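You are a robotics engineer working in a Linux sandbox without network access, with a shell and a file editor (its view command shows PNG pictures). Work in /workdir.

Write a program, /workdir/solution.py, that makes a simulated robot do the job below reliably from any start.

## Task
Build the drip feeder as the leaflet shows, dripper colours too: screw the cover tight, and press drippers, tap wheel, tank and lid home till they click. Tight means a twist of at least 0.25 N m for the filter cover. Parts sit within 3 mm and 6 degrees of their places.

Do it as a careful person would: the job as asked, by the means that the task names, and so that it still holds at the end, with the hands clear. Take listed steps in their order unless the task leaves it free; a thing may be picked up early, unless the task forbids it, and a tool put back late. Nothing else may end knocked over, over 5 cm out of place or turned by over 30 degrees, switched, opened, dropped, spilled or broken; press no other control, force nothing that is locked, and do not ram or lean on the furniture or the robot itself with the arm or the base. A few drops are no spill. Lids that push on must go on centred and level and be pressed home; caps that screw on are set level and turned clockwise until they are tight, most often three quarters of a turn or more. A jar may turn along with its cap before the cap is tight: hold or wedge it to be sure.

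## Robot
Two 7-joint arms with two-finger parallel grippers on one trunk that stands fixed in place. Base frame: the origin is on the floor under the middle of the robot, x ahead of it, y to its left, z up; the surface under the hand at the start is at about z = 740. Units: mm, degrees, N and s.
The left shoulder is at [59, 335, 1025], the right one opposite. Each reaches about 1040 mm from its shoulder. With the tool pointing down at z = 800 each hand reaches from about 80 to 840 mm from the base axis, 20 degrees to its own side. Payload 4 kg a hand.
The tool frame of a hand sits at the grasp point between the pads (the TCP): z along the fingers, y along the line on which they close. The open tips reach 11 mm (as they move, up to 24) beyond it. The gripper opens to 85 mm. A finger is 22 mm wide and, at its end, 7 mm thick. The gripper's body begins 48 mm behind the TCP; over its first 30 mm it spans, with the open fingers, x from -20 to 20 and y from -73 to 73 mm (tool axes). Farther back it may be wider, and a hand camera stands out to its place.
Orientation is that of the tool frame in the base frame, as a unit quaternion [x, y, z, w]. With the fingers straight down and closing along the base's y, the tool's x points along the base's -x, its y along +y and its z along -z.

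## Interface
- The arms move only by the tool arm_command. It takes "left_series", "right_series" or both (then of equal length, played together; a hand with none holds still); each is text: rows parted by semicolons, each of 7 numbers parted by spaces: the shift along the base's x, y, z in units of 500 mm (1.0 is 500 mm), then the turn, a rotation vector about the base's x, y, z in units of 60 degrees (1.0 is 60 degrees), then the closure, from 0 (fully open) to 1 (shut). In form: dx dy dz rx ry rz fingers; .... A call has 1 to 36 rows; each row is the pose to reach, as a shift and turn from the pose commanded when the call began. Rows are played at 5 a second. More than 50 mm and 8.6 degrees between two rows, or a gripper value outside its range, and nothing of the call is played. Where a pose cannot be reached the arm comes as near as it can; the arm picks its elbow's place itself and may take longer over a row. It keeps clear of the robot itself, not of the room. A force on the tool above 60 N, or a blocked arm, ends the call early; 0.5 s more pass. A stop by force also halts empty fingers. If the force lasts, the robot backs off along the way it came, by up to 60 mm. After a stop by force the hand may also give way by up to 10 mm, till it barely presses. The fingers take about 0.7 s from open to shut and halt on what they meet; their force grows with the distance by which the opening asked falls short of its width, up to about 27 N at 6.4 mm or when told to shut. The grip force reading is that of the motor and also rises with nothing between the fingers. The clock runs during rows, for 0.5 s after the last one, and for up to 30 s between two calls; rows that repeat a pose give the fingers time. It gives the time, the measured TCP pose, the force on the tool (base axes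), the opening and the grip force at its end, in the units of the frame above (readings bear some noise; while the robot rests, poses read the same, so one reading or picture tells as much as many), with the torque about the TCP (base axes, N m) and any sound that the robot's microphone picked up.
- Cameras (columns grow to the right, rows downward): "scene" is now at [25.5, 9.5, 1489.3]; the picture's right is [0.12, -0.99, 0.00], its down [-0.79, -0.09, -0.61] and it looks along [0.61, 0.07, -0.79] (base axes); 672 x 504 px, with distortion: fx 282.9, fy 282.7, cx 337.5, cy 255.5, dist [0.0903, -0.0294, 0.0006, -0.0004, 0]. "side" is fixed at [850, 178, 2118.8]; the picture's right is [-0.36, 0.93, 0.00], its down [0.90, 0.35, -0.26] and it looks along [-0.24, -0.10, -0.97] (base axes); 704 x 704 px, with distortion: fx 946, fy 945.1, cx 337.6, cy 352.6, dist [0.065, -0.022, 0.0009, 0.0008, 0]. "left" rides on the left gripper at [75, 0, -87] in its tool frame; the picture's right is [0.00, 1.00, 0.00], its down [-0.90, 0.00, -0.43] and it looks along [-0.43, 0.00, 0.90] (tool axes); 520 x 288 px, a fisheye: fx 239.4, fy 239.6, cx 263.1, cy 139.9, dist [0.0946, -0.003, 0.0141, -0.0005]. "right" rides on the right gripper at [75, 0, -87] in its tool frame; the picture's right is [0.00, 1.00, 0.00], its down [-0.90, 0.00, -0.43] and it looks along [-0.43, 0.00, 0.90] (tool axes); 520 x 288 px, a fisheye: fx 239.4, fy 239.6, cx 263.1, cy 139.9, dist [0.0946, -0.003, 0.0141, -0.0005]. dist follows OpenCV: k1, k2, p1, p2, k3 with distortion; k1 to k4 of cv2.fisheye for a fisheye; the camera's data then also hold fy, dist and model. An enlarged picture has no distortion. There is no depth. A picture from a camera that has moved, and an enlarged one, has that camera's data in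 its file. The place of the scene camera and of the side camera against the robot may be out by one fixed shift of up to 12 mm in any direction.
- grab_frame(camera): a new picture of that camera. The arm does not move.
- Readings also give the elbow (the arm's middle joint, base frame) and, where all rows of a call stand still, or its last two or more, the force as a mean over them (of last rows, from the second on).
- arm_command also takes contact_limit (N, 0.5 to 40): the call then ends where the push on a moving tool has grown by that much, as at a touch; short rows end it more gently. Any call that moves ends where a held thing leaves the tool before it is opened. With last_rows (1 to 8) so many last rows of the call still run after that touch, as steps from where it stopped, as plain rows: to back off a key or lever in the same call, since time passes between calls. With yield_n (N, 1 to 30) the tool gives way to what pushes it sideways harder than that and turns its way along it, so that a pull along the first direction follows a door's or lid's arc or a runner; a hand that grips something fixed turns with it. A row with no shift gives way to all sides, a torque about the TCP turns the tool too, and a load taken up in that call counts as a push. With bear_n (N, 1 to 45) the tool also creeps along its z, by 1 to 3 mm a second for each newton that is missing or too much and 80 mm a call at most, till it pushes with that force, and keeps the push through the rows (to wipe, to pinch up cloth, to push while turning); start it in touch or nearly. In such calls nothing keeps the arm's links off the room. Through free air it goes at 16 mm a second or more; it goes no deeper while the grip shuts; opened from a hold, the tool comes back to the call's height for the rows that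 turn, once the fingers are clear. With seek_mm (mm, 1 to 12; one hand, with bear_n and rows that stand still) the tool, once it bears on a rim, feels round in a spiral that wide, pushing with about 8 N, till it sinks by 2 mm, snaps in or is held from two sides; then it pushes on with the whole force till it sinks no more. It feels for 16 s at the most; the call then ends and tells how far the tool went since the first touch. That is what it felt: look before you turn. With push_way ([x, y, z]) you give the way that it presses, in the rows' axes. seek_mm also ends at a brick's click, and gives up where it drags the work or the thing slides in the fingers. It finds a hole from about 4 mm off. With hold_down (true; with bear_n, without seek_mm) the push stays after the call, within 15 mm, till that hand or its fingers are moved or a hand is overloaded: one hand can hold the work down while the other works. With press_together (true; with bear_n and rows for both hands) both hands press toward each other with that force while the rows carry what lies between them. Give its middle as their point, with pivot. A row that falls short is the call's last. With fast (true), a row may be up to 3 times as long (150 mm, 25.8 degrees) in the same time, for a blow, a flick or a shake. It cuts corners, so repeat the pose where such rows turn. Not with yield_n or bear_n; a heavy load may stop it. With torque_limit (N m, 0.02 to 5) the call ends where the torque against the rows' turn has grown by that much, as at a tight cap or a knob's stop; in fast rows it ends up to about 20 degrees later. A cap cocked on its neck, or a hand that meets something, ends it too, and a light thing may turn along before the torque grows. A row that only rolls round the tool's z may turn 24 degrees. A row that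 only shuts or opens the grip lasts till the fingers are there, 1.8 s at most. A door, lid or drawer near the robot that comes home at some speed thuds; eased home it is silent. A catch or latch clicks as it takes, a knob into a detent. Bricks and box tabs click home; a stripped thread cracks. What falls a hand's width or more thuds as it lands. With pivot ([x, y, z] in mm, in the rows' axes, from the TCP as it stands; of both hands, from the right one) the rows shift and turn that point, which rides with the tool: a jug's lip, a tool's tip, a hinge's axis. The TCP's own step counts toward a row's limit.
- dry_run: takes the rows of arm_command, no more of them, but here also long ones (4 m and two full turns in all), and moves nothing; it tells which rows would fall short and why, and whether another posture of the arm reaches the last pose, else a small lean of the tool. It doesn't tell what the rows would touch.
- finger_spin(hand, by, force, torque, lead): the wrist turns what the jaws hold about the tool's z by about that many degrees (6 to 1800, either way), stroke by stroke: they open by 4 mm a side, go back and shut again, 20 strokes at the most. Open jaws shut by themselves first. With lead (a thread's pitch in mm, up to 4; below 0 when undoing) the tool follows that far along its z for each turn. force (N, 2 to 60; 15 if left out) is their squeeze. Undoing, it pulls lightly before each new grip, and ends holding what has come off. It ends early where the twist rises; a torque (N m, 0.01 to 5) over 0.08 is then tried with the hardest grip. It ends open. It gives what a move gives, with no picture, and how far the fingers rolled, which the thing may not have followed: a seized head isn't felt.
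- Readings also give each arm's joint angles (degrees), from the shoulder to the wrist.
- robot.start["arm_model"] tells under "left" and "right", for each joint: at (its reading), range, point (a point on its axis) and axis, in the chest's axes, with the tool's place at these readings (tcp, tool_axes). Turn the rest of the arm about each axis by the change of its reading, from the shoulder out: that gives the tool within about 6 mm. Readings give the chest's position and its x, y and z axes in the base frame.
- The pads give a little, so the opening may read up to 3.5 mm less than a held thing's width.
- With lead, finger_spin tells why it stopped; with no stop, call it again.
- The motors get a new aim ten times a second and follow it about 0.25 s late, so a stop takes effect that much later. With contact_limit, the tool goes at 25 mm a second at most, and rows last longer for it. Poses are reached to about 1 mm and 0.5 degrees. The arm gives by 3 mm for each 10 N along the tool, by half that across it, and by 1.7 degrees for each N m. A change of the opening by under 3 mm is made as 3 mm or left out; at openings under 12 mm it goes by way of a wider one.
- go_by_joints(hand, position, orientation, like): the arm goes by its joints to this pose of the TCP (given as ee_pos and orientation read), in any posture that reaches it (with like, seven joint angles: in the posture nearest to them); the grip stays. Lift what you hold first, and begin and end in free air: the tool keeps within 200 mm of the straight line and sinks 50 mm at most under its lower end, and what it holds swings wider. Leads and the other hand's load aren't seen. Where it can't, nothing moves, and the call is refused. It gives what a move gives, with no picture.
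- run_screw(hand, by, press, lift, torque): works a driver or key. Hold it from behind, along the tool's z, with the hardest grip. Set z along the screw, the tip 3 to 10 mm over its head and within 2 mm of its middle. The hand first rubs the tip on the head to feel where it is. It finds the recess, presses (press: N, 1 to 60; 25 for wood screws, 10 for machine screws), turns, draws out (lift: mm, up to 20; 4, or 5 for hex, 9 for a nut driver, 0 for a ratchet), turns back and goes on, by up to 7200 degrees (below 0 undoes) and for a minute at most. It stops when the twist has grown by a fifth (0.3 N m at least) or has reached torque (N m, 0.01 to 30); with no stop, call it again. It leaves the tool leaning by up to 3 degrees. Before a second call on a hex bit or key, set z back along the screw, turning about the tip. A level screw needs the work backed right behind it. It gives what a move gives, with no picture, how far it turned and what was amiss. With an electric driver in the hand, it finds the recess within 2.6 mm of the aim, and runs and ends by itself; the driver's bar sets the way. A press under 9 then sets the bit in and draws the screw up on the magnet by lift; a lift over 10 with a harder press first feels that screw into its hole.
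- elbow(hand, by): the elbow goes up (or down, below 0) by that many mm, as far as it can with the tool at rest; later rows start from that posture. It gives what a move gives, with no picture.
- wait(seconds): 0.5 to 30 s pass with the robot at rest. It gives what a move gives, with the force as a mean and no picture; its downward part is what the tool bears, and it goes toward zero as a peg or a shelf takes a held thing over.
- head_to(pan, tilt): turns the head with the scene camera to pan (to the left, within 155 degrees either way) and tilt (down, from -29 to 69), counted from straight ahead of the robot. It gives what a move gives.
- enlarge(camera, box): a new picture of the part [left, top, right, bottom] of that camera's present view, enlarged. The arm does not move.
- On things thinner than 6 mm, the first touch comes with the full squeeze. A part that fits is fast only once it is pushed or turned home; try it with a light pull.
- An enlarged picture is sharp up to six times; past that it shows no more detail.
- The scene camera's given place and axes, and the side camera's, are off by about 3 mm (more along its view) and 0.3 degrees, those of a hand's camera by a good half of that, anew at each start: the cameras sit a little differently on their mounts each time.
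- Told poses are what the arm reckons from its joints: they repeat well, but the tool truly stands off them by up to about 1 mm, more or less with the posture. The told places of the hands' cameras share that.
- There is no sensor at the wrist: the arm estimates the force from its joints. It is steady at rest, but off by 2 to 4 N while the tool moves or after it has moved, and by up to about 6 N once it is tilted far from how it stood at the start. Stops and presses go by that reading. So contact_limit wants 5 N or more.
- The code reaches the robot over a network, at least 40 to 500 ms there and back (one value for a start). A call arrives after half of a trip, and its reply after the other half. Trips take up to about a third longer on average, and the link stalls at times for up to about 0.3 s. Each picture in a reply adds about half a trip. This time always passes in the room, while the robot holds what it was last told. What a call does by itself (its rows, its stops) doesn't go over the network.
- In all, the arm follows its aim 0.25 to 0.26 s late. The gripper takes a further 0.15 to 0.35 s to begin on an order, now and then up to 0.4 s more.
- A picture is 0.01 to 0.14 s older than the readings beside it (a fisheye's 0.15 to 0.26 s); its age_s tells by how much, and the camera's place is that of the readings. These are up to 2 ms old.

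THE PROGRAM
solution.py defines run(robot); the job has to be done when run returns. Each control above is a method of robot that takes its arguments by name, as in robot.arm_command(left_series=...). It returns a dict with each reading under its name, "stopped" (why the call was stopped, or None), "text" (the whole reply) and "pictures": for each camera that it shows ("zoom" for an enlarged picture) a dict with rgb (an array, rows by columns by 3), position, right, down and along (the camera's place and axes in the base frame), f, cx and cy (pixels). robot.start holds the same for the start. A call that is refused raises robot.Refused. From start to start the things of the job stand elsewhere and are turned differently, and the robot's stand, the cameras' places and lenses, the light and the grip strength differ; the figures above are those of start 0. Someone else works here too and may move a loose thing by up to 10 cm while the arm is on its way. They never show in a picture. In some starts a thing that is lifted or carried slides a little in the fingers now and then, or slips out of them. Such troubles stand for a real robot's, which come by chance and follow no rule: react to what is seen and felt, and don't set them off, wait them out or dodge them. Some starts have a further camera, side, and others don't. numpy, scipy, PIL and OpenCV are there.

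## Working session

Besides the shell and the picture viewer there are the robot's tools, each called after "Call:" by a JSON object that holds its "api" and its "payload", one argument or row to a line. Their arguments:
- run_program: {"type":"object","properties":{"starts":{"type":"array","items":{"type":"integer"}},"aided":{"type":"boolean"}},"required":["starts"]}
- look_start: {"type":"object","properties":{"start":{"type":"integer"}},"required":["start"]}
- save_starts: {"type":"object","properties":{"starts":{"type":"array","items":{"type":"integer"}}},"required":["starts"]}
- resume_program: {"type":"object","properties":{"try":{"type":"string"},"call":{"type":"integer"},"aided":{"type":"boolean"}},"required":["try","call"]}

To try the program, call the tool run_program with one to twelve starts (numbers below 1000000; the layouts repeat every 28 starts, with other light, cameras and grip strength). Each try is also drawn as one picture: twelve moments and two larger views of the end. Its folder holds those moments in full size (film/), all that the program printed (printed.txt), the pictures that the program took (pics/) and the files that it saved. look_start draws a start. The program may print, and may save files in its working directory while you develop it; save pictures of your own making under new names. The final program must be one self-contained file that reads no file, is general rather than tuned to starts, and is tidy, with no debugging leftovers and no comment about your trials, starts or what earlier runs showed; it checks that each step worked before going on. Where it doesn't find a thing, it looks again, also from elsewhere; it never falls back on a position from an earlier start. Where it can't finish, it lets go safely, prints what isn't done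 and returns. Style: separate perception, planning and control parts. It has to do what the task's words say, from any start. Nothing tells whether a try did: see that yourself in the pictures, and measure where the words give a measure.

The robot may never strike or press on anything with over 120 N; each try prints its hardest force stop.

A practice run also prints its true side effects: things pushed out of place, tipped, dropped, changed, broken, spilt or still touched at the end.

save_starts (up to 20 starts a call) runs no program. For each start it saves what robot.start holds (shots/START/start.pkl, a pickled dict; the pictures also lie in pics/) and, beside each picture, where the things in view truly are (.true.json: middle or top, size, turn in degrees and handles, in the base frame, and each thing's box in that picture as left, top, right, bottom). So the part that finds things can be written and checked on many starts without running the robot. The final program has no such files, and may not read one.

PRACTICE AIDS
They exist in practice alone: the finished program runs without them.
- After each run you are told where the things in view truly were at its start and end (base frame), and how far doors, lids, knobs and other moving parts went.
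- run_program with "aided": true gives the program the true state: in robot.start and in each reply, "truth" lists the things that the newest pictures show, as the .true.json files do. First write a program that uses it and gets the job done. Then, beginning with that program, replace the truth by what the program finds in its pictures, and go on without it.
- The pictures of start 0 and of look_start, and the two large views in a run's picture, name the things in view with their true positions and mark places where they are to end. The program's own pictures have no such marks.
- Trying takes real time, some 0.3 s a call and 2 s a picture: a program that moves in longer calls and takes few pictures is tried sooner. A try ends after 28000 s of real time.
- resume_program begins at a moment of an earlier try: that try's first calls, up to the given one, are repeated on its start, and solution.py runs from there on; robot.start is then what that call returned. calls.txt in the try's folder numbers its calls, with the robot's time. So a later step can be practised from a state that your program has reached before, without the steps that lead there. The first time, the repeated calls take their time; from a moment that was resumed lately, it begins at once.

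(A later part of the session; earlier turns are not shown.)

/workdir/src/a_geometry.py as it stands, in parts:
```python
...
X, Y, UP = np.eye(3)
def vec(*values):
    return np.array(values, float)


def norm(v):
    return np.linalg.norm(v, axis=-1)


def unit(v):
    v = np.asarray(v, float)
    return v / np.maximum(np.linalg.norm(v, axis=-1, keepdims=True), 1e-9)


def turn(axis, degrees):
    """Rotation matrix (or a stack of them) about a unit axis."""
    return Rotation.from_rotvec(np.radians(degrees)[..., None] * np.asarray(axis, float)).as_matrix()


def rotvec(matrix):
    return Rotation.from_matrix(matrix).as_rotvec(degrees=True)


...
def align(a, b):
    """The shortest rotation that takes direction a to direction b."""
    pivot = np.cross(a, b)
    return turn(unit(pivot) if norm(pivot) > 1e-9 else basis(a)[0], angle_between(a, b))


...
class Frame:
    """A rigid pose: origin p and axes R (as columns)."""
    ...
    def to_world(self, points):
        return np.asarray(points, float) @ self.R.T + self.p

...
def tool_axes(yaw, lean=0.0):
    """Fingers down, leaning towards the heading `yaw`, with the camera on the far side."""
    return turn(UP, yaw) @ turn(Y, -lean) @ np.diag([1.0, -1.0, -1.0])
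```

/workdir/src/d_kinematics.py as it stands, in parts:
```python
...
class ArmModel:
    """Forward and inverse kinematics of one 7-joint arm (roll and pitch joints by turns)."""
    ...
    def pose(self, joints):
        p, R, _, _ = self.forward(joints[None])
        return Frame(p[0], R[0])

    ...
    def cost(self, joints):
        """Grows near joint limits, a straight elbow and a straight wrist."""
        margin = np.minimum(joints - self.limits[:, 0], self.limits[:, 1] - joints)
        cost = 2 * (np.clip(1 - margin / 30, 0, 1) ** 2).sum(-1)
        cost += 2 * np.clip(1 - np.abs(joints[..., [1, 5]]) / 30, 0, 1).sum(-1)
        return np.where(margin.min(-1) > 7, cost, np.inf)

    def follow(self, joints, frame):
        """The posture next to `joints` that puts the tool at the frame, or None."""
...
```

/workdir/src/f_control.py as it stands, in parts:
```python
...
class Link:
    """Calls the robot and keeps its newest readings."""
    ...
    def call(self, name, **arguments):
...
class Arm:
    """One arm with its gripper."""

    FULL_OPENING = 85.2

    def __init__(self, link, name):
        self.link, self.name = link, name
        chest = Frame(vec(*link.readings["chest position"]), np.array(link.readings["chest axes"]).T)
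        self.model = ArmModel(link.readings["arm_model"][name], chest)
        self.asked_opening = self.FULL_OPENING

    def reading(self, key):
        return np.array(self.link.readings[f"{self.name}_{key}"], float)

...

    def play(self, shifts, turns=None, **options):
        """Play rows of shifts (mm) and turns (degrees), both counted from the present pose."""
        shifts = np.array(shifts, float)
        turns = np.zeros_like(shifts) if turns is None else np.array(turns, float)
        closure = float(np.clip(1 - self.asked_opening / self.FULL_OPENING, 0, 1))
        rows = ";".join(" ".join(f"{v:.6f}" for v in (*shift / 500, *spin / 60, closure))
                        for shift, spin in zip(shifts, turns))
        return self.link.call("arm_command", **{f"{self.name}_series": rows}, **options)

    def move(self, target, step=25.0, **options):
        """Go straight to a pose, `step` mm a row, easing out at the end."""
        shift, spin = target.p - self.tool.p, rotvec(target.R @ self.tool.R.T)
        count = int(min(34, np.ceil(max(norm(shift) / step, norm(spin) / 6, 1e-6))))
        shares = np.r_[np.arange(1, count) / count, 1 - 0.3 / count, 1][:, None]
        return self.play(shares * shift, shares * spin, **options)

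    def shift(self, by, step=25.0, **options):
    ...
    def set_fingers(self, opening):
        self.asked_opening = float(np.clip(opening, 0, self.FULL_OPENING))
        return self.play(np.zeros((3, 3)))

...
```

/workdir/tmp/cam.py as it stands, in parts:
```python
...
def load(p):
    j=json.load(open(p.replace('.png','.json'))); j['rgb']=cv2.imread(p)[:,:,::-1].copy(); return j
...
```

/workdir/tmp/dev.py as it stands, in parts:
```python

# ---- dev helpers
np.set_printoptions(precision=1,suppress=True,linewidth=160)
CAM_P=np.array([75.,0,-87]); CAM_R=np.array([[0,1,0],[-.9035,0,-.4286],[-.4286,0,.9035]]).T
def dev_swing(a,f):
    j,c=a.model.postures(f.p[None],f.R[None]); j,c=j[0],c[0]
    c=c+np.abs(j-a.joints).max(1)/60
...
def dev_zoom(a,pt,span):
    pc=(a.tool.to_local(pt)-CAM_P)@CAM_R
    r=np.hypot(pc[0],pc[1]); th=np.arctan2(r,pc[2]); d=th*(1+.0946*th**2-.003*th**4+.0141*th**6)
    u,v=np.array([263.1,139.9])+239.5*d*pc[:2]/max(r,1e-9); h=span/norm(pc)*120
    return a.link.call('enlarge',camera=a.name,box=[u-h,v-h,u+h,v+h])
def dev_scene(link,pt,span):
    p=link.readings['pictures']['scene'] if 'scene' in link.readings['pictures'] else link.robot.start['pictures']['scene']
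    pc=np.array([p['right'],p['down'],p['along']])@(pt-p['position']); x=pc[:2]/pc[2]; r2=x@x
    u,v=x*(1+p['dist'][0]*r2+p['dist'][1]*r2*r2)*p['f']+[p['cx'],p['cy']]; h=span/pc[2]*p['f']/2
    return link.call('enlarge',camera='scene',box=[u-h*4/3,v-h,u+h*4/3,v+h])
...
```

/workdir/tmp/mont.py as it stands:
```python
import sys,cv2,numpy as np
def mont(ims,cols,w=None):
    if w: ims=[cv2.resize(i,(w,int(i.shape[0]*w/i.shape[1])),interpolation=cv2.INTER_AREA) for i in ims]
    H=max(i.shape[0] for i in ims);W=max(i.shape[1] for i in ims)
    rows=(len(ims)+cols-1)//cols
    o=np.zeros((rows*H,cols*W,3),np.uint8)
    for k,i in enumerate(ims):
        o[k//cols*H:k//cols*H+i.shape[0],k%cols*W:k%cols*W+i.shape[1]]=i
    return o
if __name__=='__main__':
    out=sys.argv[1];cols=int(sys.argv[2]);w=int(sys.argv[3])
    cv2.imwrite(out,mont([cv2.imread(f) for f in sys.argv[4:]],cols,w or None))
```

```bash
cd /workdir
cat > src/b_models.py <<'E'


# ----------------------------------------------------------------------------------------
# Models: the kit's parts, the fixtures and the gripper
# ----------------------------------------------------------------------------------------

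TABLE_Z, BOARD_Z = 740.0, 750.0


@dataclass(frozen=True, eq=False)
class Shape:
    """A turned part. Heights count from its middle, towards the end that is up when built in."""
    name: str
    sections: tuple   # (from, to, radius there, radius here, paint); paint None is the part's colour
    bores: tuple      # (from, to, radius)
    rings: tuple      # (height, radius) of the circles that show as edges

    @property
    def half(self):
        return self.sections[-1][1]

    @property
    def radius(self):
        return max(max(section[2:4]) for section in self.sections)

    def contains(self, height, radius, skin):
        """Which points lie deeper than `skin` in the material."""
        inside = np.zeros(height.shape, bool)
        for low, high, r0, r1, _ in self.sections:
            wall = r0 + (r1 - r0) * (height - low) / (high - low)
            inside |= (height > low + skin / 4) & (height < high - skin / 4) & (radius < wall - skin)
        for low, high, r in self.bores:
            inside &= ~((height > low - skin) & (height < high + skin) & (radius < r + skin))
        return inside

    def rest_height(self, axis):
        """Height of the middle over a floor on which the part rests with this axis."""
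        level = np.hypot(axis[0], axis[1])
        return max(r * level - h * axis[2] for low, high, r0, r1, _ in self.sections
                   for h, r in ((low, r0), (high, r1)))


DRIPPER = Shape("dripper",
                ((-19.5, -18.3, 2.9, 4, "black"), (-18.3, -7.5, 4, 4, "black"), (-7.5, 8.5, 10.5, 10.5, None),
                 (8.5, 13.8, 2.4, 2.4, None), (13.8, 19.5, 3.3, 2, None)),
                (), ((-19.5, 2.9), (-7.3, 10.3), (8.3, 10.3), (19.5, 2)))
WHEEL = Shape("tap wheel",
              ((-7, -3, 11, 11, None), (-3, 4, 15, 15, None), (4, 7, 12, 11.3, None)),
              ((-7, 3, 4),), ((-3, 15), (4, 15)))
SCREEN = Shape("filter screen",
               ((-26, -18, 15, 15, None), (-18, 18, 13.4, 13.4, "mesh"), (18, 26, 15, 15, None)),
               ((-26, 26, 11),), ((-26, 14.9), (-26, 11), (-18, 14.9), (18, 14.9), (26, 14.9), (26, 11)))
SEAL = Shape("orange seal",
             ((-6.5, -5, 9.2, 10.2, None), (-5, -1.5, 10.2, 10.2, None), (-1.5, 6.5, 16, 16, None)),
             ((-6.5, 6.5, 5),), ((-6.5, 5), (-1.4, 15.9), (6.4, 15.9), (6.5, 5)))
COVER = Shape("filter cover",
              ((-24.5, 8, 29.3, 29.3, None), (8, 11.5, 28.8, 28.8, None), (11.5, 24.5, 13, 13, None)),
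              ((-24.5, 8, 26.5), (10, 24.5, 8)), ((-24.5, 29.2), (11.3, 28.6), (24.4, 12.8), (24.5, 9)))
TANK = Shape("feed tank",
             ((-59.5, -47.5, 6.8, 6.8, None), (-47.5, -40.5, 10, 27, None), (-40.5, 59.5, 27, 27, None)),
             ((-38, 59.5, 25.5),), ((-59.5, 6.2), (-40.5, 27), (59.5, 27)))
LID = Shape("tank lid",
            ((-13, -1, 30, 30, None), (-1, 13, 8.8, 8.8, None)),
            ((-13, -4, 27.5),), ((-13, 30), (-1.2, 29.8), (12.8, 8.6)))


@dataclass(eq=False)
class Part:
    shape: Shape
    colour: str
    centre: np.ndarray
    axis: np.ndarray
    score: float = 0.0

    @property
    def name(self):
        return f"{self.colour} dripper" if self.shape is DRIPPER else self.shape.name

    def at(self, height):
        return self.centre + height * self.axis

    def moved(self, frame):
        """The part after the rigid motion `frame`."""
        return Part(self.shape, self.colour, frame.to_world(self.centre), frame.R @ self.axis, self.score)

    def solids(self):
        return [Cylinder(self.at((low + high) / 2), self.axis, (high - low) / 2, max(r0, r1))
                for low, high, r0, r1, _ in self.shape.sections]


def box_distance(excess):
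    return norm(np.maximum(excess, 0)) + np.minimum(excess.max(-1), 0)


class Cylinder:
    def __init__(self, centre, axis, half, radius):
        self.centre, self.axis, self.half, self.radius = centre, axis, half, radius
        self.extent = half * np.abs(axis) + radius * np.sqrt(np.maximum(1 - axis ** 2, 0))

    def distance(self, points):
        offset = points - self.centre
        height = offset @ self.axis
        radius = np.sqrt(np.maximum((offset ** 2).sum(-1) - height ** 2, 0))
        return box_distance(np.stack([radius - self.radius, np.abs(height) - self.half], -1))


class Box:
    def __init__(self, frame, low, high):
        self.half = (vec(*high) - low) / 2
        self.centre, self.R = frame.to_world(self.half + low), frame.R
        self.extent = np.abs(self.R) @ self.half

    def distance(self, points):
        return box_distance(np.abs((points - self.centre) @ self.R) - self.half)


class Board:
    """The plywood board with its two dripper racks and the tank's stand; z = 0 on its top."""
    SLAB = ((-130, -340, -10), (130, 340, 0))
    BLOCKS = (((-99, -314, 0), (-71, -176, 16)), ((-39, -314, 0), (-11, -176, 16)),
              ((44, 254, 0), (96, 306, 20)))
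    RACK_HOLES = [(x, y, 16) for x in (-85, -25) for y in (-190, -245, -300)]

    @classmethod
    def solids(cls, frame):
        return [Box(frame, *corners) for corners in (cls.SLAB, *cls.BLOCKS)]


class Feeder:
    """The feeder's base; z = 0 under the middle of its plate, the row of holes towards -x."""
    PLATE = ((-75, -130, 0), (75, 130, 8))
    MANIFOLD = ((-55, -120, 8), (-25, 120, 36))
    HOLES = [(-40, 100 - 40 * i, 36) for i in range(6)]
    HOLE_RADIUS = 4.5
    SPINDLE = (35, -60, 50)
    BOWL = (35, 45, 60)
    BOWL_RADII = (26, 21.5)

    @classmethod
    def solids(cls, frame):
        def post(top, bottom, radius):
            return Cylinder(frame.to_world([*top[:2], (top[2] + bottom) / 2]), UP, (top[2] - bottom) / 2, radius)
        return [Box(frame, *cls.PLATE), Box(frame, *cls.MANIFOLD), post(cls.BOWL, 8, cls.BOWL_RADII[0]),
                post(cls.SPINDLE, 8, 4), post((*cls.SPINDLE[:2], 38), 8, 11),
                Box(frame, (29, -60, 14), (41, 20, 28)), Box(frame, (-25, -66, 14), (35, -54, 28))]


class Leaflet:
    """The leaflet on its stand; the origin is the middle of the sheet's lower edge."""
    WIDTH, LENGTH, LEAN = 420.0, 297.0, 27.0

    @classmethod
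    def sheet(cls, frame):
        """Frame of the sheet: z runs up it, y to its left, x into it."""
        return Frame(frame.p, frame.R @ turn(Y, cls.LEAN))

    @classmethod
    def solids(cls, frame):
        half = cls.WIDTH / 2
        return [Box(cls.sheet(frame), (-3, -half - 3, 0), (25, half + 3, cls.LENGTH + 3)),
                Box(frame, (75, -half, 0), (200, half, 150))]


class Gripper:
    """The gripper as small spheres in the tool frame."""
    PAD_HALF_WIDTH, PAD_THICKNESS, PAD_LENGTH = 11.0, 7.5, 38.0

    @staticmethod
    def tip(opening):
        """How far the finger tips reach beyond the TCP."""
        return np.sqrt(57.1 ** 2 - (opening / 2 - 5.4) ** 2) - 32.6

    @classmethod
    def fingers(cls, opening):
        tip, inner = cls.tip(opening), opening / 2
        pad = [(x, inner + y, tip - z, 2) for x in (-9, -4.5, 0, 4.5, 9) for y in (2, 5.3)
               for z in (2, 6.5, 12, 18, 26, 35) if abs(x) < 9 or z > 2]
        pad += [(x, inner + 3.7, tip - 3.7, 3.7) for x in (-7.3, 7.3)]
        back = [(x, inner + 10, tip - z, 4) for x in (-4, 4) for z in (10.5, 17, 24, 32)]
        knuckle = [(x, inner + y, tip - z, 8) for x in (-6, 6) for y, z in ((8, 46), (18, 48), (27, 48))]
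        link = [(x, inner + 27 + share * (34 - inner), tip - 48 - share * 48, 11)
                for x in (-8, 8) for share in (0.35, 0.7, 1)]
        one = np.array(pad + back + knuckle + link, float)
        return np.vstack([one, one * vec(1, -1, 1, 1)])

    @staticmethod
    def body():
        palm = [(0, y, z, 21) for y, z in ((-12, -68), (12, -68), (-25, -88), (25, -88))]
        wrist = [(0, 0, z, r) for z, r in ((-125, 43), (-155, 46), (-190, 50), (-230, 50), (-270, 52))]
        box = [(-42, y, z, 17) for y in (-8, 8) for z in (-92, -116)]
        camera = [(82, y, -102, 23) for y in (-6, 6)] + [(62, y, -148, 29) for y in (-28, 0, 28)]
        return np.array(palm + wrist + box + camera, float)
E
```

```text
(no output)
```

```bash
cd /workdir; python3 - <<'E'
import re
p='src/b_models.py'; s=open(p).read()
s=s.replace("((-125, 43), (-155, 46), (-190, 50), (-230, 50), (-270, 52))","((-125, 43), (-155, 46), (-190, 50), (-230, 50), (-270, 52), (-310, 56))")
open(p,'w').write(s)
E
cat > src/e_planning.py <<'E'


# ----------------------------------------------------------------------------------------
# Planning: free space, grasps and paths
# ----------------------------------------------------------------------------------------

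@dataclass
class World:
    """What is known of the table."""
    board: Frame
    feeder: Frame
    leaflet: Frame
    heaps: list = field(default_factory=list)
    loose: list = field(default_factory=list)
    built: list = field(default_factory=list)

    def fixtures(self):
        table = Box(Frame(vec(0, 0, TABLE_Z), np.eye(3)), (-2000, -2000, -500), (2000, 2000, 0))
        return [table] + Board.solids(self.board) + Feeder.solids(self.feeder)

    def solids(self, without=None):
        parts = [solid for part in self.loose + self.built if part is not without for solid in part.solids()]
        return self.fixtures() + Leaflet.solids(self.leaflet) + self.heaps + parts


def clearance(solids, p, R, spheres, cap=30.0):
    """Least gap (up to `cap`) between the solids and spheres carried by each of the tool poses."""
    points = (spheres[:, :3] @ R.transpose(0, 2, 1) + p[:, None]).reshape(-1, 3)
    radii = np.tile(spheres[:, 3], len(p))
    gaps = np.full(len(points), cap)
    low, high = (points - radii[:, None]).min(0) - cap, (points + radii[:, None]).max(0) + cap
    for solid in solids:
        if (solid.centre + solid.extent > low).all() and (solid.centre - solid.extent < high).all():
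            near = np.flatnonzero(points[:, 2] - radii - cap < solid.centre[2] + solid.extent[2])
            gaps[near] = np.minimum(gaps[near], solid.distance(points[near]) - radii[near])
    return gaps.reshape(len(p), -1).min(1)


def shortfall(value, wanted):
    """0 when a clearance is as wanted, 1 when there is none."""
    return np.clip(1 - value / wanted, 0, None)


def part_spheres(part):
    """Spheres that enclose a part."""
    shape = part.shape
    heights = np.linspace(-1, 1, 5) * max(shape.half - shape.radius / 2, 0)
    return np.array([(*part.at(h), 1.15 * shape.radius) for h in heights])


def swing_twist_path(start, goal, lift, long_way):
    """Tool poses of a straight travel that arches by `lift` and rolls the short or the long way."""
    swing = align(start.R[:, 2], goal.R[:, 2])
    twist = rotvec(start.R.T @ swing.T @ goal.R)[2]
    twist -= 360 * np.sign(twist) * long_way
    share = np.linspace(0, 1, 121)
    arch = np.sin(np.pi / 2 * np.clip(np.minimum(share, 1 - share) / 0.3, 0, 1))
    travel = share * share * (3 - 2 * share)
    p = start.p + travel[:, None] * (goal.p - start.p) + arch[:, None] * lift
    R = (Rotation.from_rotvec(travel[:, None] * rotvec(swing), degrees=True).as_matrix()
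         @ start.R @ turn(UP, travel * twist))
    return p, R


def space_rows(p, R, step, turn_step):
    """Pick from a fine path the poses that make rows of even length, gentler at both ends."""
    turns = norm(rotvec(R[1:] @ R[:-1].transpose(0, 2, 1)))
    length = np.r_[0, np.cumsum(np.maximum(norm(np.diff(p, axis=0)) / step, turns / turn_step))]
    ease = min(0.4, length[-1] / 3)
    marks = np.r_[np.linspace(ease, length[-1] - ease, int(np.ceil(length[-1] - 2 * ease)) + 1), length[-1]]
    at = np.interp(marks, length, np.arange(len(p)))
    before = np.minimum(at.astype(int), len(p) - 2)
    return [Frame(p[i] + s * (p[i + 1] - p[i]),
                  Rotation.from_rotvec(s * rotvec(R[i + 1] @ R[i].T), degrees=True).as_matrix() @ R[i])
            for i, s in zip(before, at - before)]


def plan_travels(model, joints, start, goal, solids, spheres):
    """Clear paths that the arm can follow, as lists of row poses, best first."""
    ends = clearance(solids, np.array([start.p, goal.p]), np.array([start.R, goal.R]), spheres)
    found = []
    for long_way in (0, 1):
        for lift in ((0, 0, 0), (0, 0, 30), (0, 0, 70), (-40, 0, 120), (-100, 0, 60), (-120, 0, 180)):
            p, R = swing_twist_path(start, goal, vec(*lift), long_way)
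            from_ends = np.minimum(norm(p - start.p), norm(p - goal.p))
            needed = np.minimum(25, min(ends.min(), 25) - 1 + from_ends / 8)
            if (clearance(solids, p[::2], R[::2], spheres) < needed[::2]).any():
                continue
            rows, posture = space_rows(p, R, 46, 8.2), joints
            for row in rows:
                posture = model.follow(posture, row)
                if posture is None:
                    break
            if posture is not None:
                found.append((min(model.cost(posture), 20) + len(rows) / 15, rows))
                break
        if found and found[0][0] < 2.5:
            break
    return [rows for _, rows in sorted(found, key=lambda item: item[0])]
E
python3 - <<'E'
p='/workdir/src/f_control.py'; s=open(p).read()
s=s.replace('''    def play(self, shifts, turns=None, **options):
        """Play rows of shifts (mm) and turns (degrees), both counted from the present pose."""
        shifts = np.array(shifts, float)
        turns = np.zeros_like(shifts) if turns is None else np.array(turns, float)
        closure = float(np.clip(1 - self.asked_opening / self.FULL_OPENING, 0, 1))
        rows = ";".join(" ".join(f"{v:.6f}" for v in (*shift / 500, *spin / 60, closure))
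                        for shift, spin in zip(shifts, turns))
        return self.link.call("arm_command", **{f"{self.name}_series": rows}, **options)
''','''    def series(self, poses):
        """The rows that lead through these poses, as the argument of a call."""
        tool, closure = self.tool, 1 - self.asked_opening / self.FULL_OPENING
        rows = [(*(pose.p - tool.p) / 500, *rotvec(pose.R @ tool.R.T) / 60, closure) for pose in poses]
        return {f"{self.name}_series": ";".join(" ".join(f"{v:.6f}" for v in row) for row in rows)}

    def play(self, poses, **options):
        for first in range(0, len(poses), self.MOST_ROWS):
            reply = self.link.call("arm_command", **self.series(poses[first:first + self.MOST_ROWS]), **options)
            if reply["stopped"]:
                break
        return reply

    def can_play(self, poses):
        sparse = poses[::-1][::1 + (len(poses) - 1) // self.MOST_ROWS][::-1]
        return "fall short" not in self.link.call("dry_run", **self.series(sparse))["text"]
''').replace('''        count = int(min(34, np.ceil(max(norm(shift) / step, norm(spin) / 6, 1e-6))))
        shares = np.r_[np.arange(1, count) / count, 1 - 0.3 / count, 1][:, None]
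        return self.play(shares * shift, shares * spin, **options)
''','''        count = int(np.ceil(max(norm(shift) / step, norm(spin) / 6, 1e-6)))
        shares = np.r_[np.arange(1, count) / count, 1 - 0.3 / count, 1]
        return self.play([Frame(self.tool.p + s * shift, turn(unit(spin), s * norm(spin)) @ self.tool.R)
                          for s in shares], **options)
''').replace("return self.play(np.zeros((3, 3)))","return self.play([self.tool] * 3)").replace("    FULL_OPENING = 85.2\n","    FULL_OPENING = 85.2\n    MOST_ROWS = 36\n")
open(p,'w').write(s)
p='/workdir/tmp/dev.py'; s=open(p).read()
s=s.replace("# ---- dev helpers\n","""# ---- dev helpers
import builtins
_log=open('log.txt','w')
def print(*a,**k): builtins.print(*a,**k,file=_log,flush=True)
""")
s+='''
def dev_world(link):
    T={t['name']:t for t in link.robot.start['truth']}
    b=vec(*T['plywood board']['centre'][:2],750)
    lf=vec(*T['drip feeder leaflet']['centre'][:2],740)-X*96 if 'drip feeder leaflet' in T else b+vec(174,0,-10)
    return World(Frame(b,np.eye(3)),Frame(b+vec(-33,0,0),np.eye(3)),Frame(lf,np.eye(3)))
def dev_travel(a,w,goal):
    sph=np.vstack([Gripper.fingers(a.asked_opening),Gripper.body()])
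    for rows in plan_travels(a.model,a.joints,a.tool,goal,w.solids(),sph):
        q=a.joints
        for r in rows: q=a.model.follow(q,r)
        rep=a.link.call('dry_run',**a.series(rows[:36]))
        if 'fall short' in rep['text']: print(' dry',rep['text'],q); continue
        t=a.link.readings['time']; q0=a.joints; r=a.play(rows)
        print(' travel',a.name,len(rows),'rows t',round(a.link.readings['time']-t,1),'from',q0,'pred',q,'got',a.joints,'err',a.tool.p-goal.p,rotvec(a.tool.R@goal.R.T),r['stopped'])
        return True
    print(' no path'); return dev_swing(a,goal)
'''
open(p,'w').write(s)
E
cat src/a_geometry.py src/b_models.py src/d_kinematics.py src/e_planning.py src/f_control.py tmp/dev.py > solution.py; cat >> solution.py <<'E'
def run(robot):
    import json,random
    link=Link(robot); L=Arm(link,'left'); Rr=Arm(link,'right'); w=dev_world(link)
    things=robot.start['truth']; rnd=random.Random(int(robot.start['left_ee_pos'][0]*10)); idx=[]
    def note(tag,r): 
        np.savez_compressed(f'v{len(idx):02d}.npz',**r['pictures']['zoom']); idx.append(dict(tag=tag,truth=r.get('truth'),read={k:v for k,v in link.readings.items() if k.startswith(('left_','right_'))}))
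    park={L:Frame(vec(330,470,1080),tool_axes(60)),Rr:Frame(vec(330,-470,1080),tool_axes(-60))}
    for a in (L,Rr): a.asked_opening=40; dev_travel(a,w,park[a])
    note('wide',link.call('enlarge',camera='scene',box=[70,40,600,400]))
    for x,y in ((-70,-330),(-70,0),(-70,330),(140,-300),(140,0),(140,360)):
        note('tile',dev_scene(link,w.board.p+vec(x,y,0),300))
    note('leaflet',dev_scene(link,w.leaflet.p+vec(65,0,130),330))
    for a in (Rr,L):
        f=Frame(w.feeder.p+vec(-10,0,215),tool_axes(rnd.choice([180,-150 if a is Rr else 150])))
        dev_travel(a,w,f); note('base '+a.name,dev_zoom(a,w.feeder.p+UP*30,310)); note('fingers '+a.name,dev_zoom(a,a.tool.to_world([0,0,12]),75))
        mine=[t for t in things if 'size' in t and t['size'][0]<100 and (t['centre'][1]<w.board.p[1]-20)==(a is Rr)]
        dr=[t for t in mine if 'dripper' in t['name']]; rnd.shuffle(dr)
        for t in dr[:3]+[t for t in mine if 'dripper' not in t['name']]:
            c=vec(*t['centre']); r=c-a.model.shoulder; h=np.degrees(np.arctan2(r[1],r[0]))
            far=norm(r[:2])>690
            R=tool_axes(h,25) if far else tool_axes(h+rnd.uniform(-110,110),0)
            size=t['size'][2]+t['size'][0]
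            a.asked_opening=min(85,t['size'][0]+30)
            if dev_travel(a,w,Frame(c-R[:,2]*(75+size*.35),R)): note('near '+t['name']+' '+a.name,dev_zoom(a,c,60+size*.7))
        dev_travel(a,w,park[a])
    json.dump(idx,open('index.json','w'))
E
```

```text
(no output)
```

Call:
{"api": "run_program", "payload": {
  "starts": [3,5,16],
  "aided": true
}}

```text
start 3: the program crashed; ended at 35 s after 15 calls; force stops 0; side effects: none; picture: runs/008_start3/film.png
truly, at the start (base frame, mm): filter screen middle [505.0, 145.0, 776.0], turned -90.0 degrees; orange seal middle [613.0, 166.0, 756.0], turned -5.0 degrees; filter cover middle [506.0, 246.0, 774.0], turned -176.0 degrees; feed tank middle [564.0, 261.0, 777.0], turned 175.0 degrees; tank lid middle [702.0, 166.0, 763.0], turned -101.0 degrees; tap wheel middle [726.0, -346.0, 753.0], turned -158.0 degrees; red dripper middle [524.0, -403.0, 750.0], turned -99.0 degrees; green dripper middle [419.0, -93.0, 750.0], turned -60.0 degrees; blue dripper middle [420.0, -163.0, 750.0], turned -63.0 degrees; red dripper middle [537.0, -346.0, 760.0], turned -33.0 degrees; blue dripper middle [442.0, -416.0, 750.0], turned 53.0 degrees; green dripper middle [535.0, -237.0, 760.0], turned -38.0 degrees; feeder base middle [557.0, -40.0, 780.0], turned -90.0 degrees; plywood board middle [590.0, -40.0, 755.0], turned -90.0 degrees
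truly, at the end (base frame, mm): filter screen middle [505.0, 145.0, 776.0], turned -90.0 degrees; orange seal middle [613.0, 166.0, 756.0], turned -5.0 degrees; filter cover middle [506.0, 246.0, 774.0], turned -176.0 degrees; feed tank middle [564.0, 261.0, 777.0], turned 175.0 degrees; tank lid middle [702.0, 166.0, 763.0], turned -101.0 degrees; tap wheel middle [726.0, -346.0, 753.0], turned -158.0 degrees; red dripper middle [524.0, -403.0, 750.0], turned -99.0 degrees; green dripper middle [419.0, -93.0, 750.0], turned -60.0 degrees; blue dripper middle [420.0, -163.0, 750.0], turned -63.0 degrees; red dripper middle [537.0, -346.0, 760.0], turned -33.0 degrees; blue dripper middle [442.0, -416.0, 750.0], turned 53.0 degrees; green dripper middle [535.0, -237.0, 760.0], turned -38.0 degrees; feeder base middle [557.0, -40.0, 780.0], turned -90.0 degrees; plywood board middle [590.0, -40.0, 755.0], turned -90.0 degrees; drip feeder leaflet middle [860.0, -40.0, 873.0], turned -90.0 degrees
Traceback (most recent call last):
  File "solution.py", line 489, in call
    reply = getattr(self.robot, name)(**arguments)
Refused: -24.962268503932137 is not a number from 0 to 288

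The above exception was the direct cause of the following exception:

Traceback (most recent call last):
  File "solution.py", line 625, in run
    dev_travel(a,w,f); note('base '+a.name,dev_zoom(a,w.feeder.p+UP*30,310)); note('fingers '+a.name,dev_zoom(a,a.tool.to_world([0,0,12]),75))
                                           ~~~~~~~~^^^^^^^^^^^^^^^^^^^^^^^^
  File "solution.py", line 583, in dev_zoom
    return a.link.call('enlarge',camera=a.name,box=[u-h,v-h,u+h,v+h])
           ~~~~~~~~~~~^^^^^^^^^^^^^^^^^^^^^^^^^^^^^^^^^^^^^^^^^^^^^^^
  File "solution.py", line 491, in call
    raise Trouble(f"{name} was refused: {refusal}") from refusal
<run_path>.Trouble: enlarge was refused: -24.962268503932137 is not a number from 0 to 288

start 5: the program crashed; ended at 32 s after 15 calls; force stops 0; side effects: none; picture: runs/008_start5/film.png
truly, at the start (base frame, mm): filter screen middle [484.0, 232.0, 754.0], turned -89.0 degrees; orange seal middle [661.0, 106.0, 756.0], turned -77.0 degrees; filter cover middle [590.0, 190.0, 774.0], turned -90.0 degrees; feed tank middle [827.0, 193.0, 767.0], turned 95.0 degrees; tank lid middle [725.0, 85.0, 763.0], turned -90.0 degrees; tap wheel middle [686.0, -397.0, 757.0], turned -123.0 degrees; red dripper middle [649.0, -356.0, 760.0], turned -1.0 degrees; green dripper middle [478.0, -138.0, 750.0], turned -33.0 degrees; blue dripper middle [490.0, -210.0, 750.0], turned -21.0 degrees; red dripper middle [586.0, -325.0, 760.0], turned -26.0 degrees; blue dripper middle [537.0, -481.0, 750.0], turned -145.0 degrees; green dripper middle [592.0, -410.0, 760.0], turned 78.0 degrees; feeder base middle [607.0, -90.0, 780.0], turned -90.0 degrees; plywood board middle [640.0, -90.0, 755.0], turned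 -90.0 degrees; straining cloth middle [620.0, -601.0, 760.0], its own corners [[586.0, -545.0, 741.0], [571.0, -645.0, 741.0], [642.0, -680.0, 741.0], [678.0, -505.0, 741.0]], 29% lying open
truly, at the end (base frame, mm): filter screen middle [484.0, 232.0, 754.0], turned -89.0 degrees; orange seal middle [661.0, 106.0, 756.0], turned -77.0 degrees; filter cover middle [590.0, 190.0, 774.0], turned -90.0 degrees; feed tank middle [827.0, 193.0, 767.0], turned 95.0 degrees; tank lid middle [725.0, 85.0, 763.0], turned -90.0 degrees; tap wheel middle [686.0, -397.0, 757.0], turned -123.0 degrees; red dripper middle [649.0, -356.0, 760.0], turned -1.0 degrees; green dripper middle [478.0, -138.0, 750.0], turned -33.0 degrees; blue dripper middle [490.0, -210.0, 750.0], turned -21.0 degrees; red dripper middle [586.0, -325.0, 760.0], turned -26.0 degrees; blue dripper middle [537.0, -481.0, 750.0], turned -145.0 degrees; green dripper middle [592.0, -410.0, 760.0], turned 78.0 degrees; feeder base middle [607.0, -90.0, 780.0], turned -90.0 degrees; plywood board middle [640.0, -90.0, 755.0], turned -90.0 degrees; drip feeder leaflet middle [892.0, -157.0, 873.0], turned -90.0 degrees
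Traceback (most recent call last):
  File "solution.py", line 489, in call
    reply = getattr(self.robot, name)(**arguments)
Refused: -26.851503463198227 is not a number from 0 to 288

The above exception was the direct cause of the following exception:

Traceback (most recent call last):
  File "solution.py", line 625, in run
    dev_travel(a,w,f); note('base '+a.name,dev_zoom(a,w.feeder.p+UP*30,310)); note('fingers '+a.name,dev_zoom(a,a.tool.to_world([0,0,12]),75))
                                           ~~~~~~~~^^^^^^^^^^^^^^^^^^^^^^^^
  File "solution.py", line 583, in dev_zoom
    return a.link.call('enlarge',camera=a.name,box=[u-h,v-h,u+h,v+h])
           ~~~~~~~~~~~^^^^^^^^^^^^^^^^^^^^^^^^^^^^^^^^^^^^^^^^^^^^^^^
  File "solution.py", line 491, in call
    raise Trouble(f"{name} was refused: {refusal}") from refusal
<run_path>.Trouble: enlarge was refused: -26.851503463198227 is not a number from 0 to 288

start 16: the program crashed; ended at 29 s after 15 calls; force stops 0; side effects: none; picture: runs/008_start16/film.png
truly, at the start (base frame, mm): filter screen middle [505.0, 295.0, 776.0], turned -90.0 degrees; orange seal middle [727.0, 35.0, 752.0], turned 65.0 degrees; filter cover middle [435.0, 400.0, 770.0], turned 175.0 degrees; feed tank middle [696.0, 482.0, 772.0], turned 44.0 degrees; tank lid middle [707.0, 127.0, 763.0], turned -109.0 degrees; tap wheel middle [710.0, -127.0, 757.0], turned 73.0 degrees; red dripper middle [532.0, -280.0, 750.0], turned -65.0 degrees; green dripper middle [600.0, -175.0, 760.0], turned -32.0 degrees; blue dripper middle [565.0, -80.0, 773.0], turned -90.0 degrees; red dripper middle [537.0, -196.0, 760.0], turned -28.0 degrees; blue dripper middle [579.0, -220.0, 760.0], turned 115.0 degrees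; green dripper middle [470.0, -260.0, 750.0], turned 115.0 degrees; feeder base middle [557.0, 110.0, 780.0], turned -90.0 degrees; plywood board middle [590.0, 110.0, 755.0], turned -90.0 degrees; drip feeder leaflet middle [860.0, 110.0, 873.0], turned -90.0 degrees
truly, at the end (base frame, mm): filter screen middle [505.0, 295.0, 776.0], turned -90.0 degrees; orange seal middle [727.0, 35.0, 752.0], turned 65.0 degrees; filter cover middle [435.0, 400.0, 770.0], turned 175.0 degrees; feed tank middle [696.0, 482.0, 772.0], turned 44.0 degrees; tank lid middle [707.0, 127.0, 763.0], turned -109.0 degrees; tap wheel middle [710.0, -127.0, 757.0], turned 73.0 degrees; red dripper middle [532.0, -280.0, 750.0], turned -65.0 degrees; green dripper middle [600.0, -175.0, 760.0], turned -32.0 degrees; blue dripper middle [565.0, -80.0, 773.0], turned -90.0 degrees; red dripper middle [537.0, -196.0, 760.0], turned -28.0 degrees; blue dripper middle [579.0, -220.0, 760.0], turned 115.0 degrees; green dripper middle [470.0, -260.0, 750.0], turned 115.0 degrees; feeder base middle [557.0, 110.0, 780.0], turned -90.0 degrees; plywood board middle [590.0, 110.0, 755.0], turned -90.0 degrees; drip feeder leaflet middle [860.0, 110.0, 873.0], turned -90.0 degrees
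Traceback (most recent call last):
  File "solution.py", line 489, in call
    reply = getattr(self.robot, name)(**arguments)
Refused: -24.521706686370493 is not a number from 0 to 288

The above exception was the direct cause of the following exception:

Traceback (most recent call last):
  File "solution.py", line 625, in run
    dev_travel(a,w,f); note('base '+a.name,dev_zoom(a,w.feeder.p+UP*30,310)); note('fingers '+a.name,dev_zoom(a,a.tool.to_world([0,0,12]),75))
                                           ~~~~~~~~^^^^^^^^^^^^^^^^^^^^^^^^
  File "solution.py", line 583, in dev_zoom
    return a.link.call('enlarge',camera=a.name,box=[u-h,v-h,u+h,v+h])
           ~~~~~~~~~~~^^^^^^^^^^^^^^^^^^^^^^^^^^^^^^^^^^^^^^^^^^^^^^^
  File "solution.py", line 491, in call
    raise Trouble(f"{name} was refused: {refusal}") from refusal
<run_path>.Trouble: enlarge was refused: -24.521706686370493 is not a number from 0 to 288
```

```bash
cd /workdir; d=$(ls -d runs/* | tail -1); ls $d | tr '\n' ' '; tail -1 $d/calls.txt; cat $d/log.txt | sed 's/  */ /g' | cut -c1-250
```

```text
calls.txt film film.png log.txt pics printed.txt solution.py v00.npz v01.npz v02.npz v03.npz v04.npz v05.npz v06.npz v07.npz 14 31.7 s arm_command
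 dry left hand would fall short: row 23, 24, 25, 26, 27, 28, 29, 30, 31 (row 23: joint 6, 7 at its end (1 is at the shoulder); short by 5.0 mm and 123.0 degrees; another posture of the arm reaches the last pose) [-28. -0.7 -0.3 101. -0. 79.8 -32.3]
 no path
 swing left [ 330. 470. 1080.] dq 173.0 t 10.8 qerr 1.6 err [-0.3 0.2 0. ] [-0.1 -0.2 -0.1]
 dry right hand would fall short: row 23, 24, 25, 26, 27, 28, 29, 30, 31 (row 23: joint 6, 7 at its end (1 is at the shoulder); short by 4.0 mm and 128.0 degrees; another posture of the arm reaches the last pose) [-68.4 0.4 -40.4 99.9 0.3 79.8 -32.1]
 no path
 swing right [ 330. -470. 1080.] dq 194.0 t 13.7 qerr 2.1 err [-0.2 0.1 0.1] [-0.1 -0.1 0.1]
 travel right 13 rows t 7.2 from [ -94.5 33.9 -107.6 99.6 -147.8 -91.5 104.7] pred [ 6.8 47.5 -41. 59. -150.8 -82.6 -11.4] got [ 6.1 47.8 -42.7 59.4 -149.6 -82.5 -12.3] err [ 0.1 0.1 -0.8] [ 0.2 -0.3 -0.1] None
```

```bash
cd /workdir
python3 - <<'E'
p='/workdir/tmp/dev.py'; s=open(p).read()
s=s.replace("    return a.link.call('enlarge',camera=a.name,box=[u-h,v-h,u+h,v+h])","    h=min(h,143);u=np.clip(u,h,520-h);v=np.clip(v,h,288-h)\n    return a.link.call('enlarge',camera=a.name,box=[u-h+.01,v-h+.01,u+h-.01,v+h-.01])")
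s+='''
def guarded(f):
    def g(robot):
        try: f(robot)
        except Exception:
            import traceback; print(traceback.format_exc()); builtins.print('DEV CRASH')
    return g
'''
open(p,'w').write(s)
s=open('/workdir/solution.py').read(); s=s[s.index('def run(robot)'):]
s='@guarded\n'+s.replace("vec(330,470,1080),tool_axes(60)","vec(380,560,1000),tool_axes(150)").replace("vec(330,-470,1080),tool_axes(-60)","vec(380,-560,1000),tool_axes(-150)")
s=s.replace("\n    json.dump(idx,open('index.json','w'))","").replace("startswith(('left_','right_'))}))","startswith(('left_','right_'))})); json.dump(idx,open('index.json','w'))")
open('/workdir/tmp/collect.py','w').write(s)
E
cat src/a_geometry.py src/b_models.py src/d_kinematics.py src/e_planning.py src/f_control.py tmp/dev.py tmp/collect.py > solution.py
```

```text
(no output)
```

Call:
{"api": "run_program", "payload": {
  "starts": [3,5],
  "aided": true
}}

```text
start 3: the program ran to its end; ended at 91 s after 51 calls; force stops 0; side effects: none; picture: runs/009_start3/film.png
truly, at the start (base frame, mm): filter screen middle [505.0, 145.0, 776.0], turned -90.0 degrees; orange seal middle [613.0, 166.0, 756.0], turned -5.0 degrees; filter cover middle [506.0, 246.0, 774.0], turned -176.0 degrees; feed tank middle [564.0, 261.0, 777.0], turned 175.0 degrees; tank lid middle [702.0, 166.0, 763.0], turned -101.0 degrees; tap wheel middle [726.0, -346.0, 753.0], turned -158.0 degrees; red dripper middle [524.0, -403.0, 750.0], turned -99.0 degrees; green dripper middle [419.0, -93.0, 750.0], turned -60.0 degrees; blue dripper middle [420.0, -163.0, 750.0], turned -63.0 degrees; red dripper middle [537.0, -346.0, 760.0], turned -33.0 degrees; blue dripper middle [442.0, -416.0, 750.0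], turned 53.0 degrees; green dripper middle [535.0, -237.0, 760.0], turned -38.0 degrees; feeder base middle [557.0, -40.0, 780.0], turned -90.0 degrees; plywood board middle [590.0, -40.0, 755.0], turned -90.0 degrees
truly, at the end (base frame, mm): filter screen middle [505.0, 145.0, 776.0], turned -90.0 degrees; orange seal middle [613.0, 166.0, 756.0], turned -5.0 degrees; filter cover middle [506.0, 246.0, 774.0], turned -176.0 degrees; feed tank middle [564.0, 261.0, 777.0], turned 175.0 degrees; tank lid middle [702.0, 166.0, 763.0], turned -101.0 degrees; tap wheel middle [726.0, -346.0, 753.0], turned -158.0 degrees; red dripper middle [524.0, -403.0, 750.0], turned -99.0 degrees; green dripper middle [419.0, -93.0, 750.0], turned -60.0 degrees; blue dripper middle [420.0, -163.0, 750.0], turned -63.0 degrees; red dripper middle [537.0, -346.0, 760.0], turned -33.0 degrees; blue dripper middle [442.0, -416.0, 750.0], turned 53.0 degrees; green dripper middle [535.0, -237.0, 760.0], turned -38.0 degrees; straining cloth middle [570.0, -551.0, 760.0], its own corners [[536.0, -495.0, 741.0], [521.0, -595.0, 741.0], [592.0, -630.0, 741.0], [628.0, -455.0, 741.0]], 29% lying open

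start 5: the program ran to its end; ended at 93 s after 51 calls; force stops 0; side effects: none; picture: runs/009_start5/film.png
truly, at the start (base frame, mm): filter screen middle [484.0, 232.0, 754.0], turned -89.0 degrees; orange seal middle [661.0, 106.0, 756.0], turned -77.0 degrees; filter cover middle [590.0, 190.0, 774.0], turned -90.0 degrees; feed tank middle [827.0, 193.0, 767.0], turned 95.0 degrees; tank lid middle [725.0, 85.0, 763.0], turned -90.0 degrees; tap wheel middle [686.0, -397.0, 757.0], turned -123.0 degrees; red dripper middle [649.0, -356.0, 760.0], turned -1.0 degrees; green dripper middle [478.0, -138.0, 750.0], turned -33.0 degrees; blue dripper middle [490.0, -210.0, 750.0], turned -21.0 degrees; red dripper middle [586.0, -325.0, 760.0], turned -26.0 degrees; blue dripper middle [537.0, -481.0, 750.0], turned -145.0 degrees; green dripper middle [592.0, -410.0, 760.0], turned 78.0 degrees; feeder base middle [607.0, -90.0, 780.0], turned -90.0 degrees; plywood board middle [640.0, -90.0, 755.0], turned -90.0 degrees; straining cloth middle [620.0, -601.0, 760.0], its own corners [[586.0, -545.0, 741.0], [571.0, -645.0, 741.0], [642.0, -680.0, 741.0], [678.0, -505.0, 741.0]], 29% lying open
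truly, at the end (base frame, mm): filter screen middle [484.0, 232.0, 754.0], turned -89.0 degrees; orange seal middle [661.0, 106.0, 756.0], turned -77.0 degrees; filter cover middle [590.0, 190.0, 774.0], turned -90.0 degrees; feed tank middle [827.0, 193.0, 767.0], turned 95.0 degrees; tank lid middle [725.0, 85.0, 763.0], turned -90.0 degrees; tap wheel middle [686.0, -397.0, 757.0], turned -123.0 degrees; red dripper middle [649.0, -356.0, 760.0], turned -1.0 degrees; green dripper middle [478.0, -138.0, 750.0], turned -33.0 degrees; blue dripper middle [490.0, -210.0, 750.0], turned -21.0 degrees; red dripper middle [586.0, -325.0, 760.0], turned -26.0 degrees; blue dripper middle [537.0, -481.0, 750.0], turned -145.0 degrees; green dripper middle [592.0, -410.0, 760.0], turned 78.0 degrees; straining cloth middle [620.0, -601.0, 760.0], its own corners [[586.0, -545.0, 741.0], [571.0, -645.0, 741.0], [642.0, -680.0, 741.0], [678.0, -505.0, 741.0]], 29% lying open
```

```bash
cd /workdir; d=$(ls -d runs/* | tail -1); tail -1 $d/calls.txt; cat $d/log.txt | sed 's/  */ /g; s/\.[0-9]* / /g' | cut -c1-210; python3 - <<'E'
import sys,glob; sys.path.insert(0,'/workdir/tmp')
from mont import *
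d=sorted(glob.glob('/workdir/runs/*'))[-1]
cv2.imwrite('/workdir/tmp/m1.png',mont([cv2.resize(np.load(f)['rgb'][:,:,::-1],(300,260),interpolation=cv2.INTER_AREA) for f in sorted(glob.glob(d+'/v*.npz'))],5))
E
```

```text
51 92.8 s arm_command
 dry left hand would fall short: row 23, 24, 25, 26, 27, 28, 29, 30, 31, 32, 33, 34, 35, 36 (row 23: joint 6, 7 at its end (1 is at the shoulder); short by 4 mm and 123 degrees; another posture of the arm reach
 no path
 swing left [ 380 560 1000.] dq 164 t 12 qerr 0 err [-0 0 -0.2] [ 0 0 -0.2]
 dry right hand would fall short: row 23, 24, 25, 26, 27, 28, 29, 30, 31, 32, 33, 34, 35, 36 (row 23: joint 6, 7 at its end (1 is at the shoulder); short by 3 mm and 133 degrees; another posture of the arm reac
 no path
 swing right [ 380 -560 1000.] dq 184 t 11 qerr 1 err [-0 -0 0.1] [-0 -0 0.2]
 travel right 13 rows t 6 from [ -85 38 -84 97 -140 -80 25.8] pred [ 1 52 -58 58 -137 -87 -18.6] got [ 1 53 -59 58 -136 -88 -18.8] err [ 0 0 -0.7] [-0 0 0 ] None
 travel right 8 rows t 3 from [ 1 53 -59 58 -136 -88 -18.8] pred [ -32 60 -69 84 -122 -75 41.4] got [ -32 60 -69 83 -123 -76 41.6] err [-0 -0 0.5] [ 0 0 -0.2] None
 travel right 14 rows t 4 from [ -32 60 -69 83 -123 -76 41.6] pred [ -30 71 -82 68 -109 -89 145.8] got [ -30 71 -82 68 -110 -89 146.1] err [-0 1 0.1] [0 0 0.2] None
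 travel right 8 rows t 2 from [ -30 71 -82 68 -110 -89 146.1] pred [ -15 70 -88 98 -109 -85 155 ] got [ -15 69 -88 99 -109 -85 154.6] err [ 0 -0 0 ] [-0 -0 -0.2] None
 dry right hand would fall short: row 23 (row 23: joint 6, 7 at its end (1 is at the shoulder); short by 6 mm and 183 degrees; another posture of the arm reaches the last pose) [ -18 57 -31 57 -152 -71 -87 ]
 no path
 swing right [ 686 -397 848.1] dq 155 t 9 qerr 0 err [ 0 -0 0.4] [ 0 -0 0.3]
 dry right hand would fall short: row 23, 24, 25, 26, 27, 28, 29, 30, 31 (row 23: joint 6, 7 at its end (1 is at the shoulder); short by 3 mm and 63 degrees; another posture of the arm reaches the last pose) [ 
 no path
 swing right [ 380 -560 1000.] dq 160 t 9 qerr 1 err [ 0 -0 0.4] [-0 -0 -0.1]
 travel left 17 rows t 4 from [ -85 39 -84 97 -140 -81 25.1] pred [ 32 65 -46 17 -137 -102 -45.4] got [ 32 64 -46 18 -138 -101 -46.2] err [-0 0 -0.3] [-0 -0 0.3] None
 travel left 19 rows t 5 from [ 32 64 -46 18 -138 -101 -46.2] pred [ -29 59 -79 103 -118 -74 73.4] got [ -29 60 -80 103 -118 -75 73.3] err [0 0 1 ] [-0 -0 -0.2] None
 dry left hand would fall short: row 23, 24, 25, 26, 27, 28, 29, 30, 31, 32, 33 (row 23: joint 7 at its end (1 is at the shoulder); short by 2 mm and 79 degrees; another posture of the arm reaches the last pose
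 no path
 swing left [661 106 846.8] dq 147 t 9 qerr 0 err [ 0 -0 0.2] [-0 0 0.1]
 travel left 4 rows t 2 from [ 11 57 -22 53 19 71 30.3] pred [ -1 44 -29 77 22 64 50.6] got [ -1 43 -29 77 22 64 51 ] err [-0 1 -0.1] [ 0 -0 -0.4] None
 travel left 11 rows t 3 from [ -1 43 -29 77 22 64 51 ] pred [ 5 47 -10 68 11 39 -7.5] got [ 5 47 -9 68 11 39 -7.6] err [-0 -0 0.3] [ 0 -0 0.4] None
 travel left 5 rows t 2 from [ 5 47 -9 68 11 39 -7.6] pred [ 14 43 -9 85 13 27 -10.7] got [ 14 43 -9 85 13 27 -10.5] err [ 0 0 -0.9] [-0 -0 -0 ] None
 travel left 23 rows t 5 from [ 14 43 -9 85 13 27 -10.5] pred [ -9 15 33 99 -9 67 -104 ] got [ -10 15 32 99 -8 67 -104.8] err [-0 -0 0.5] [ 0 -0 -0 ] None
```

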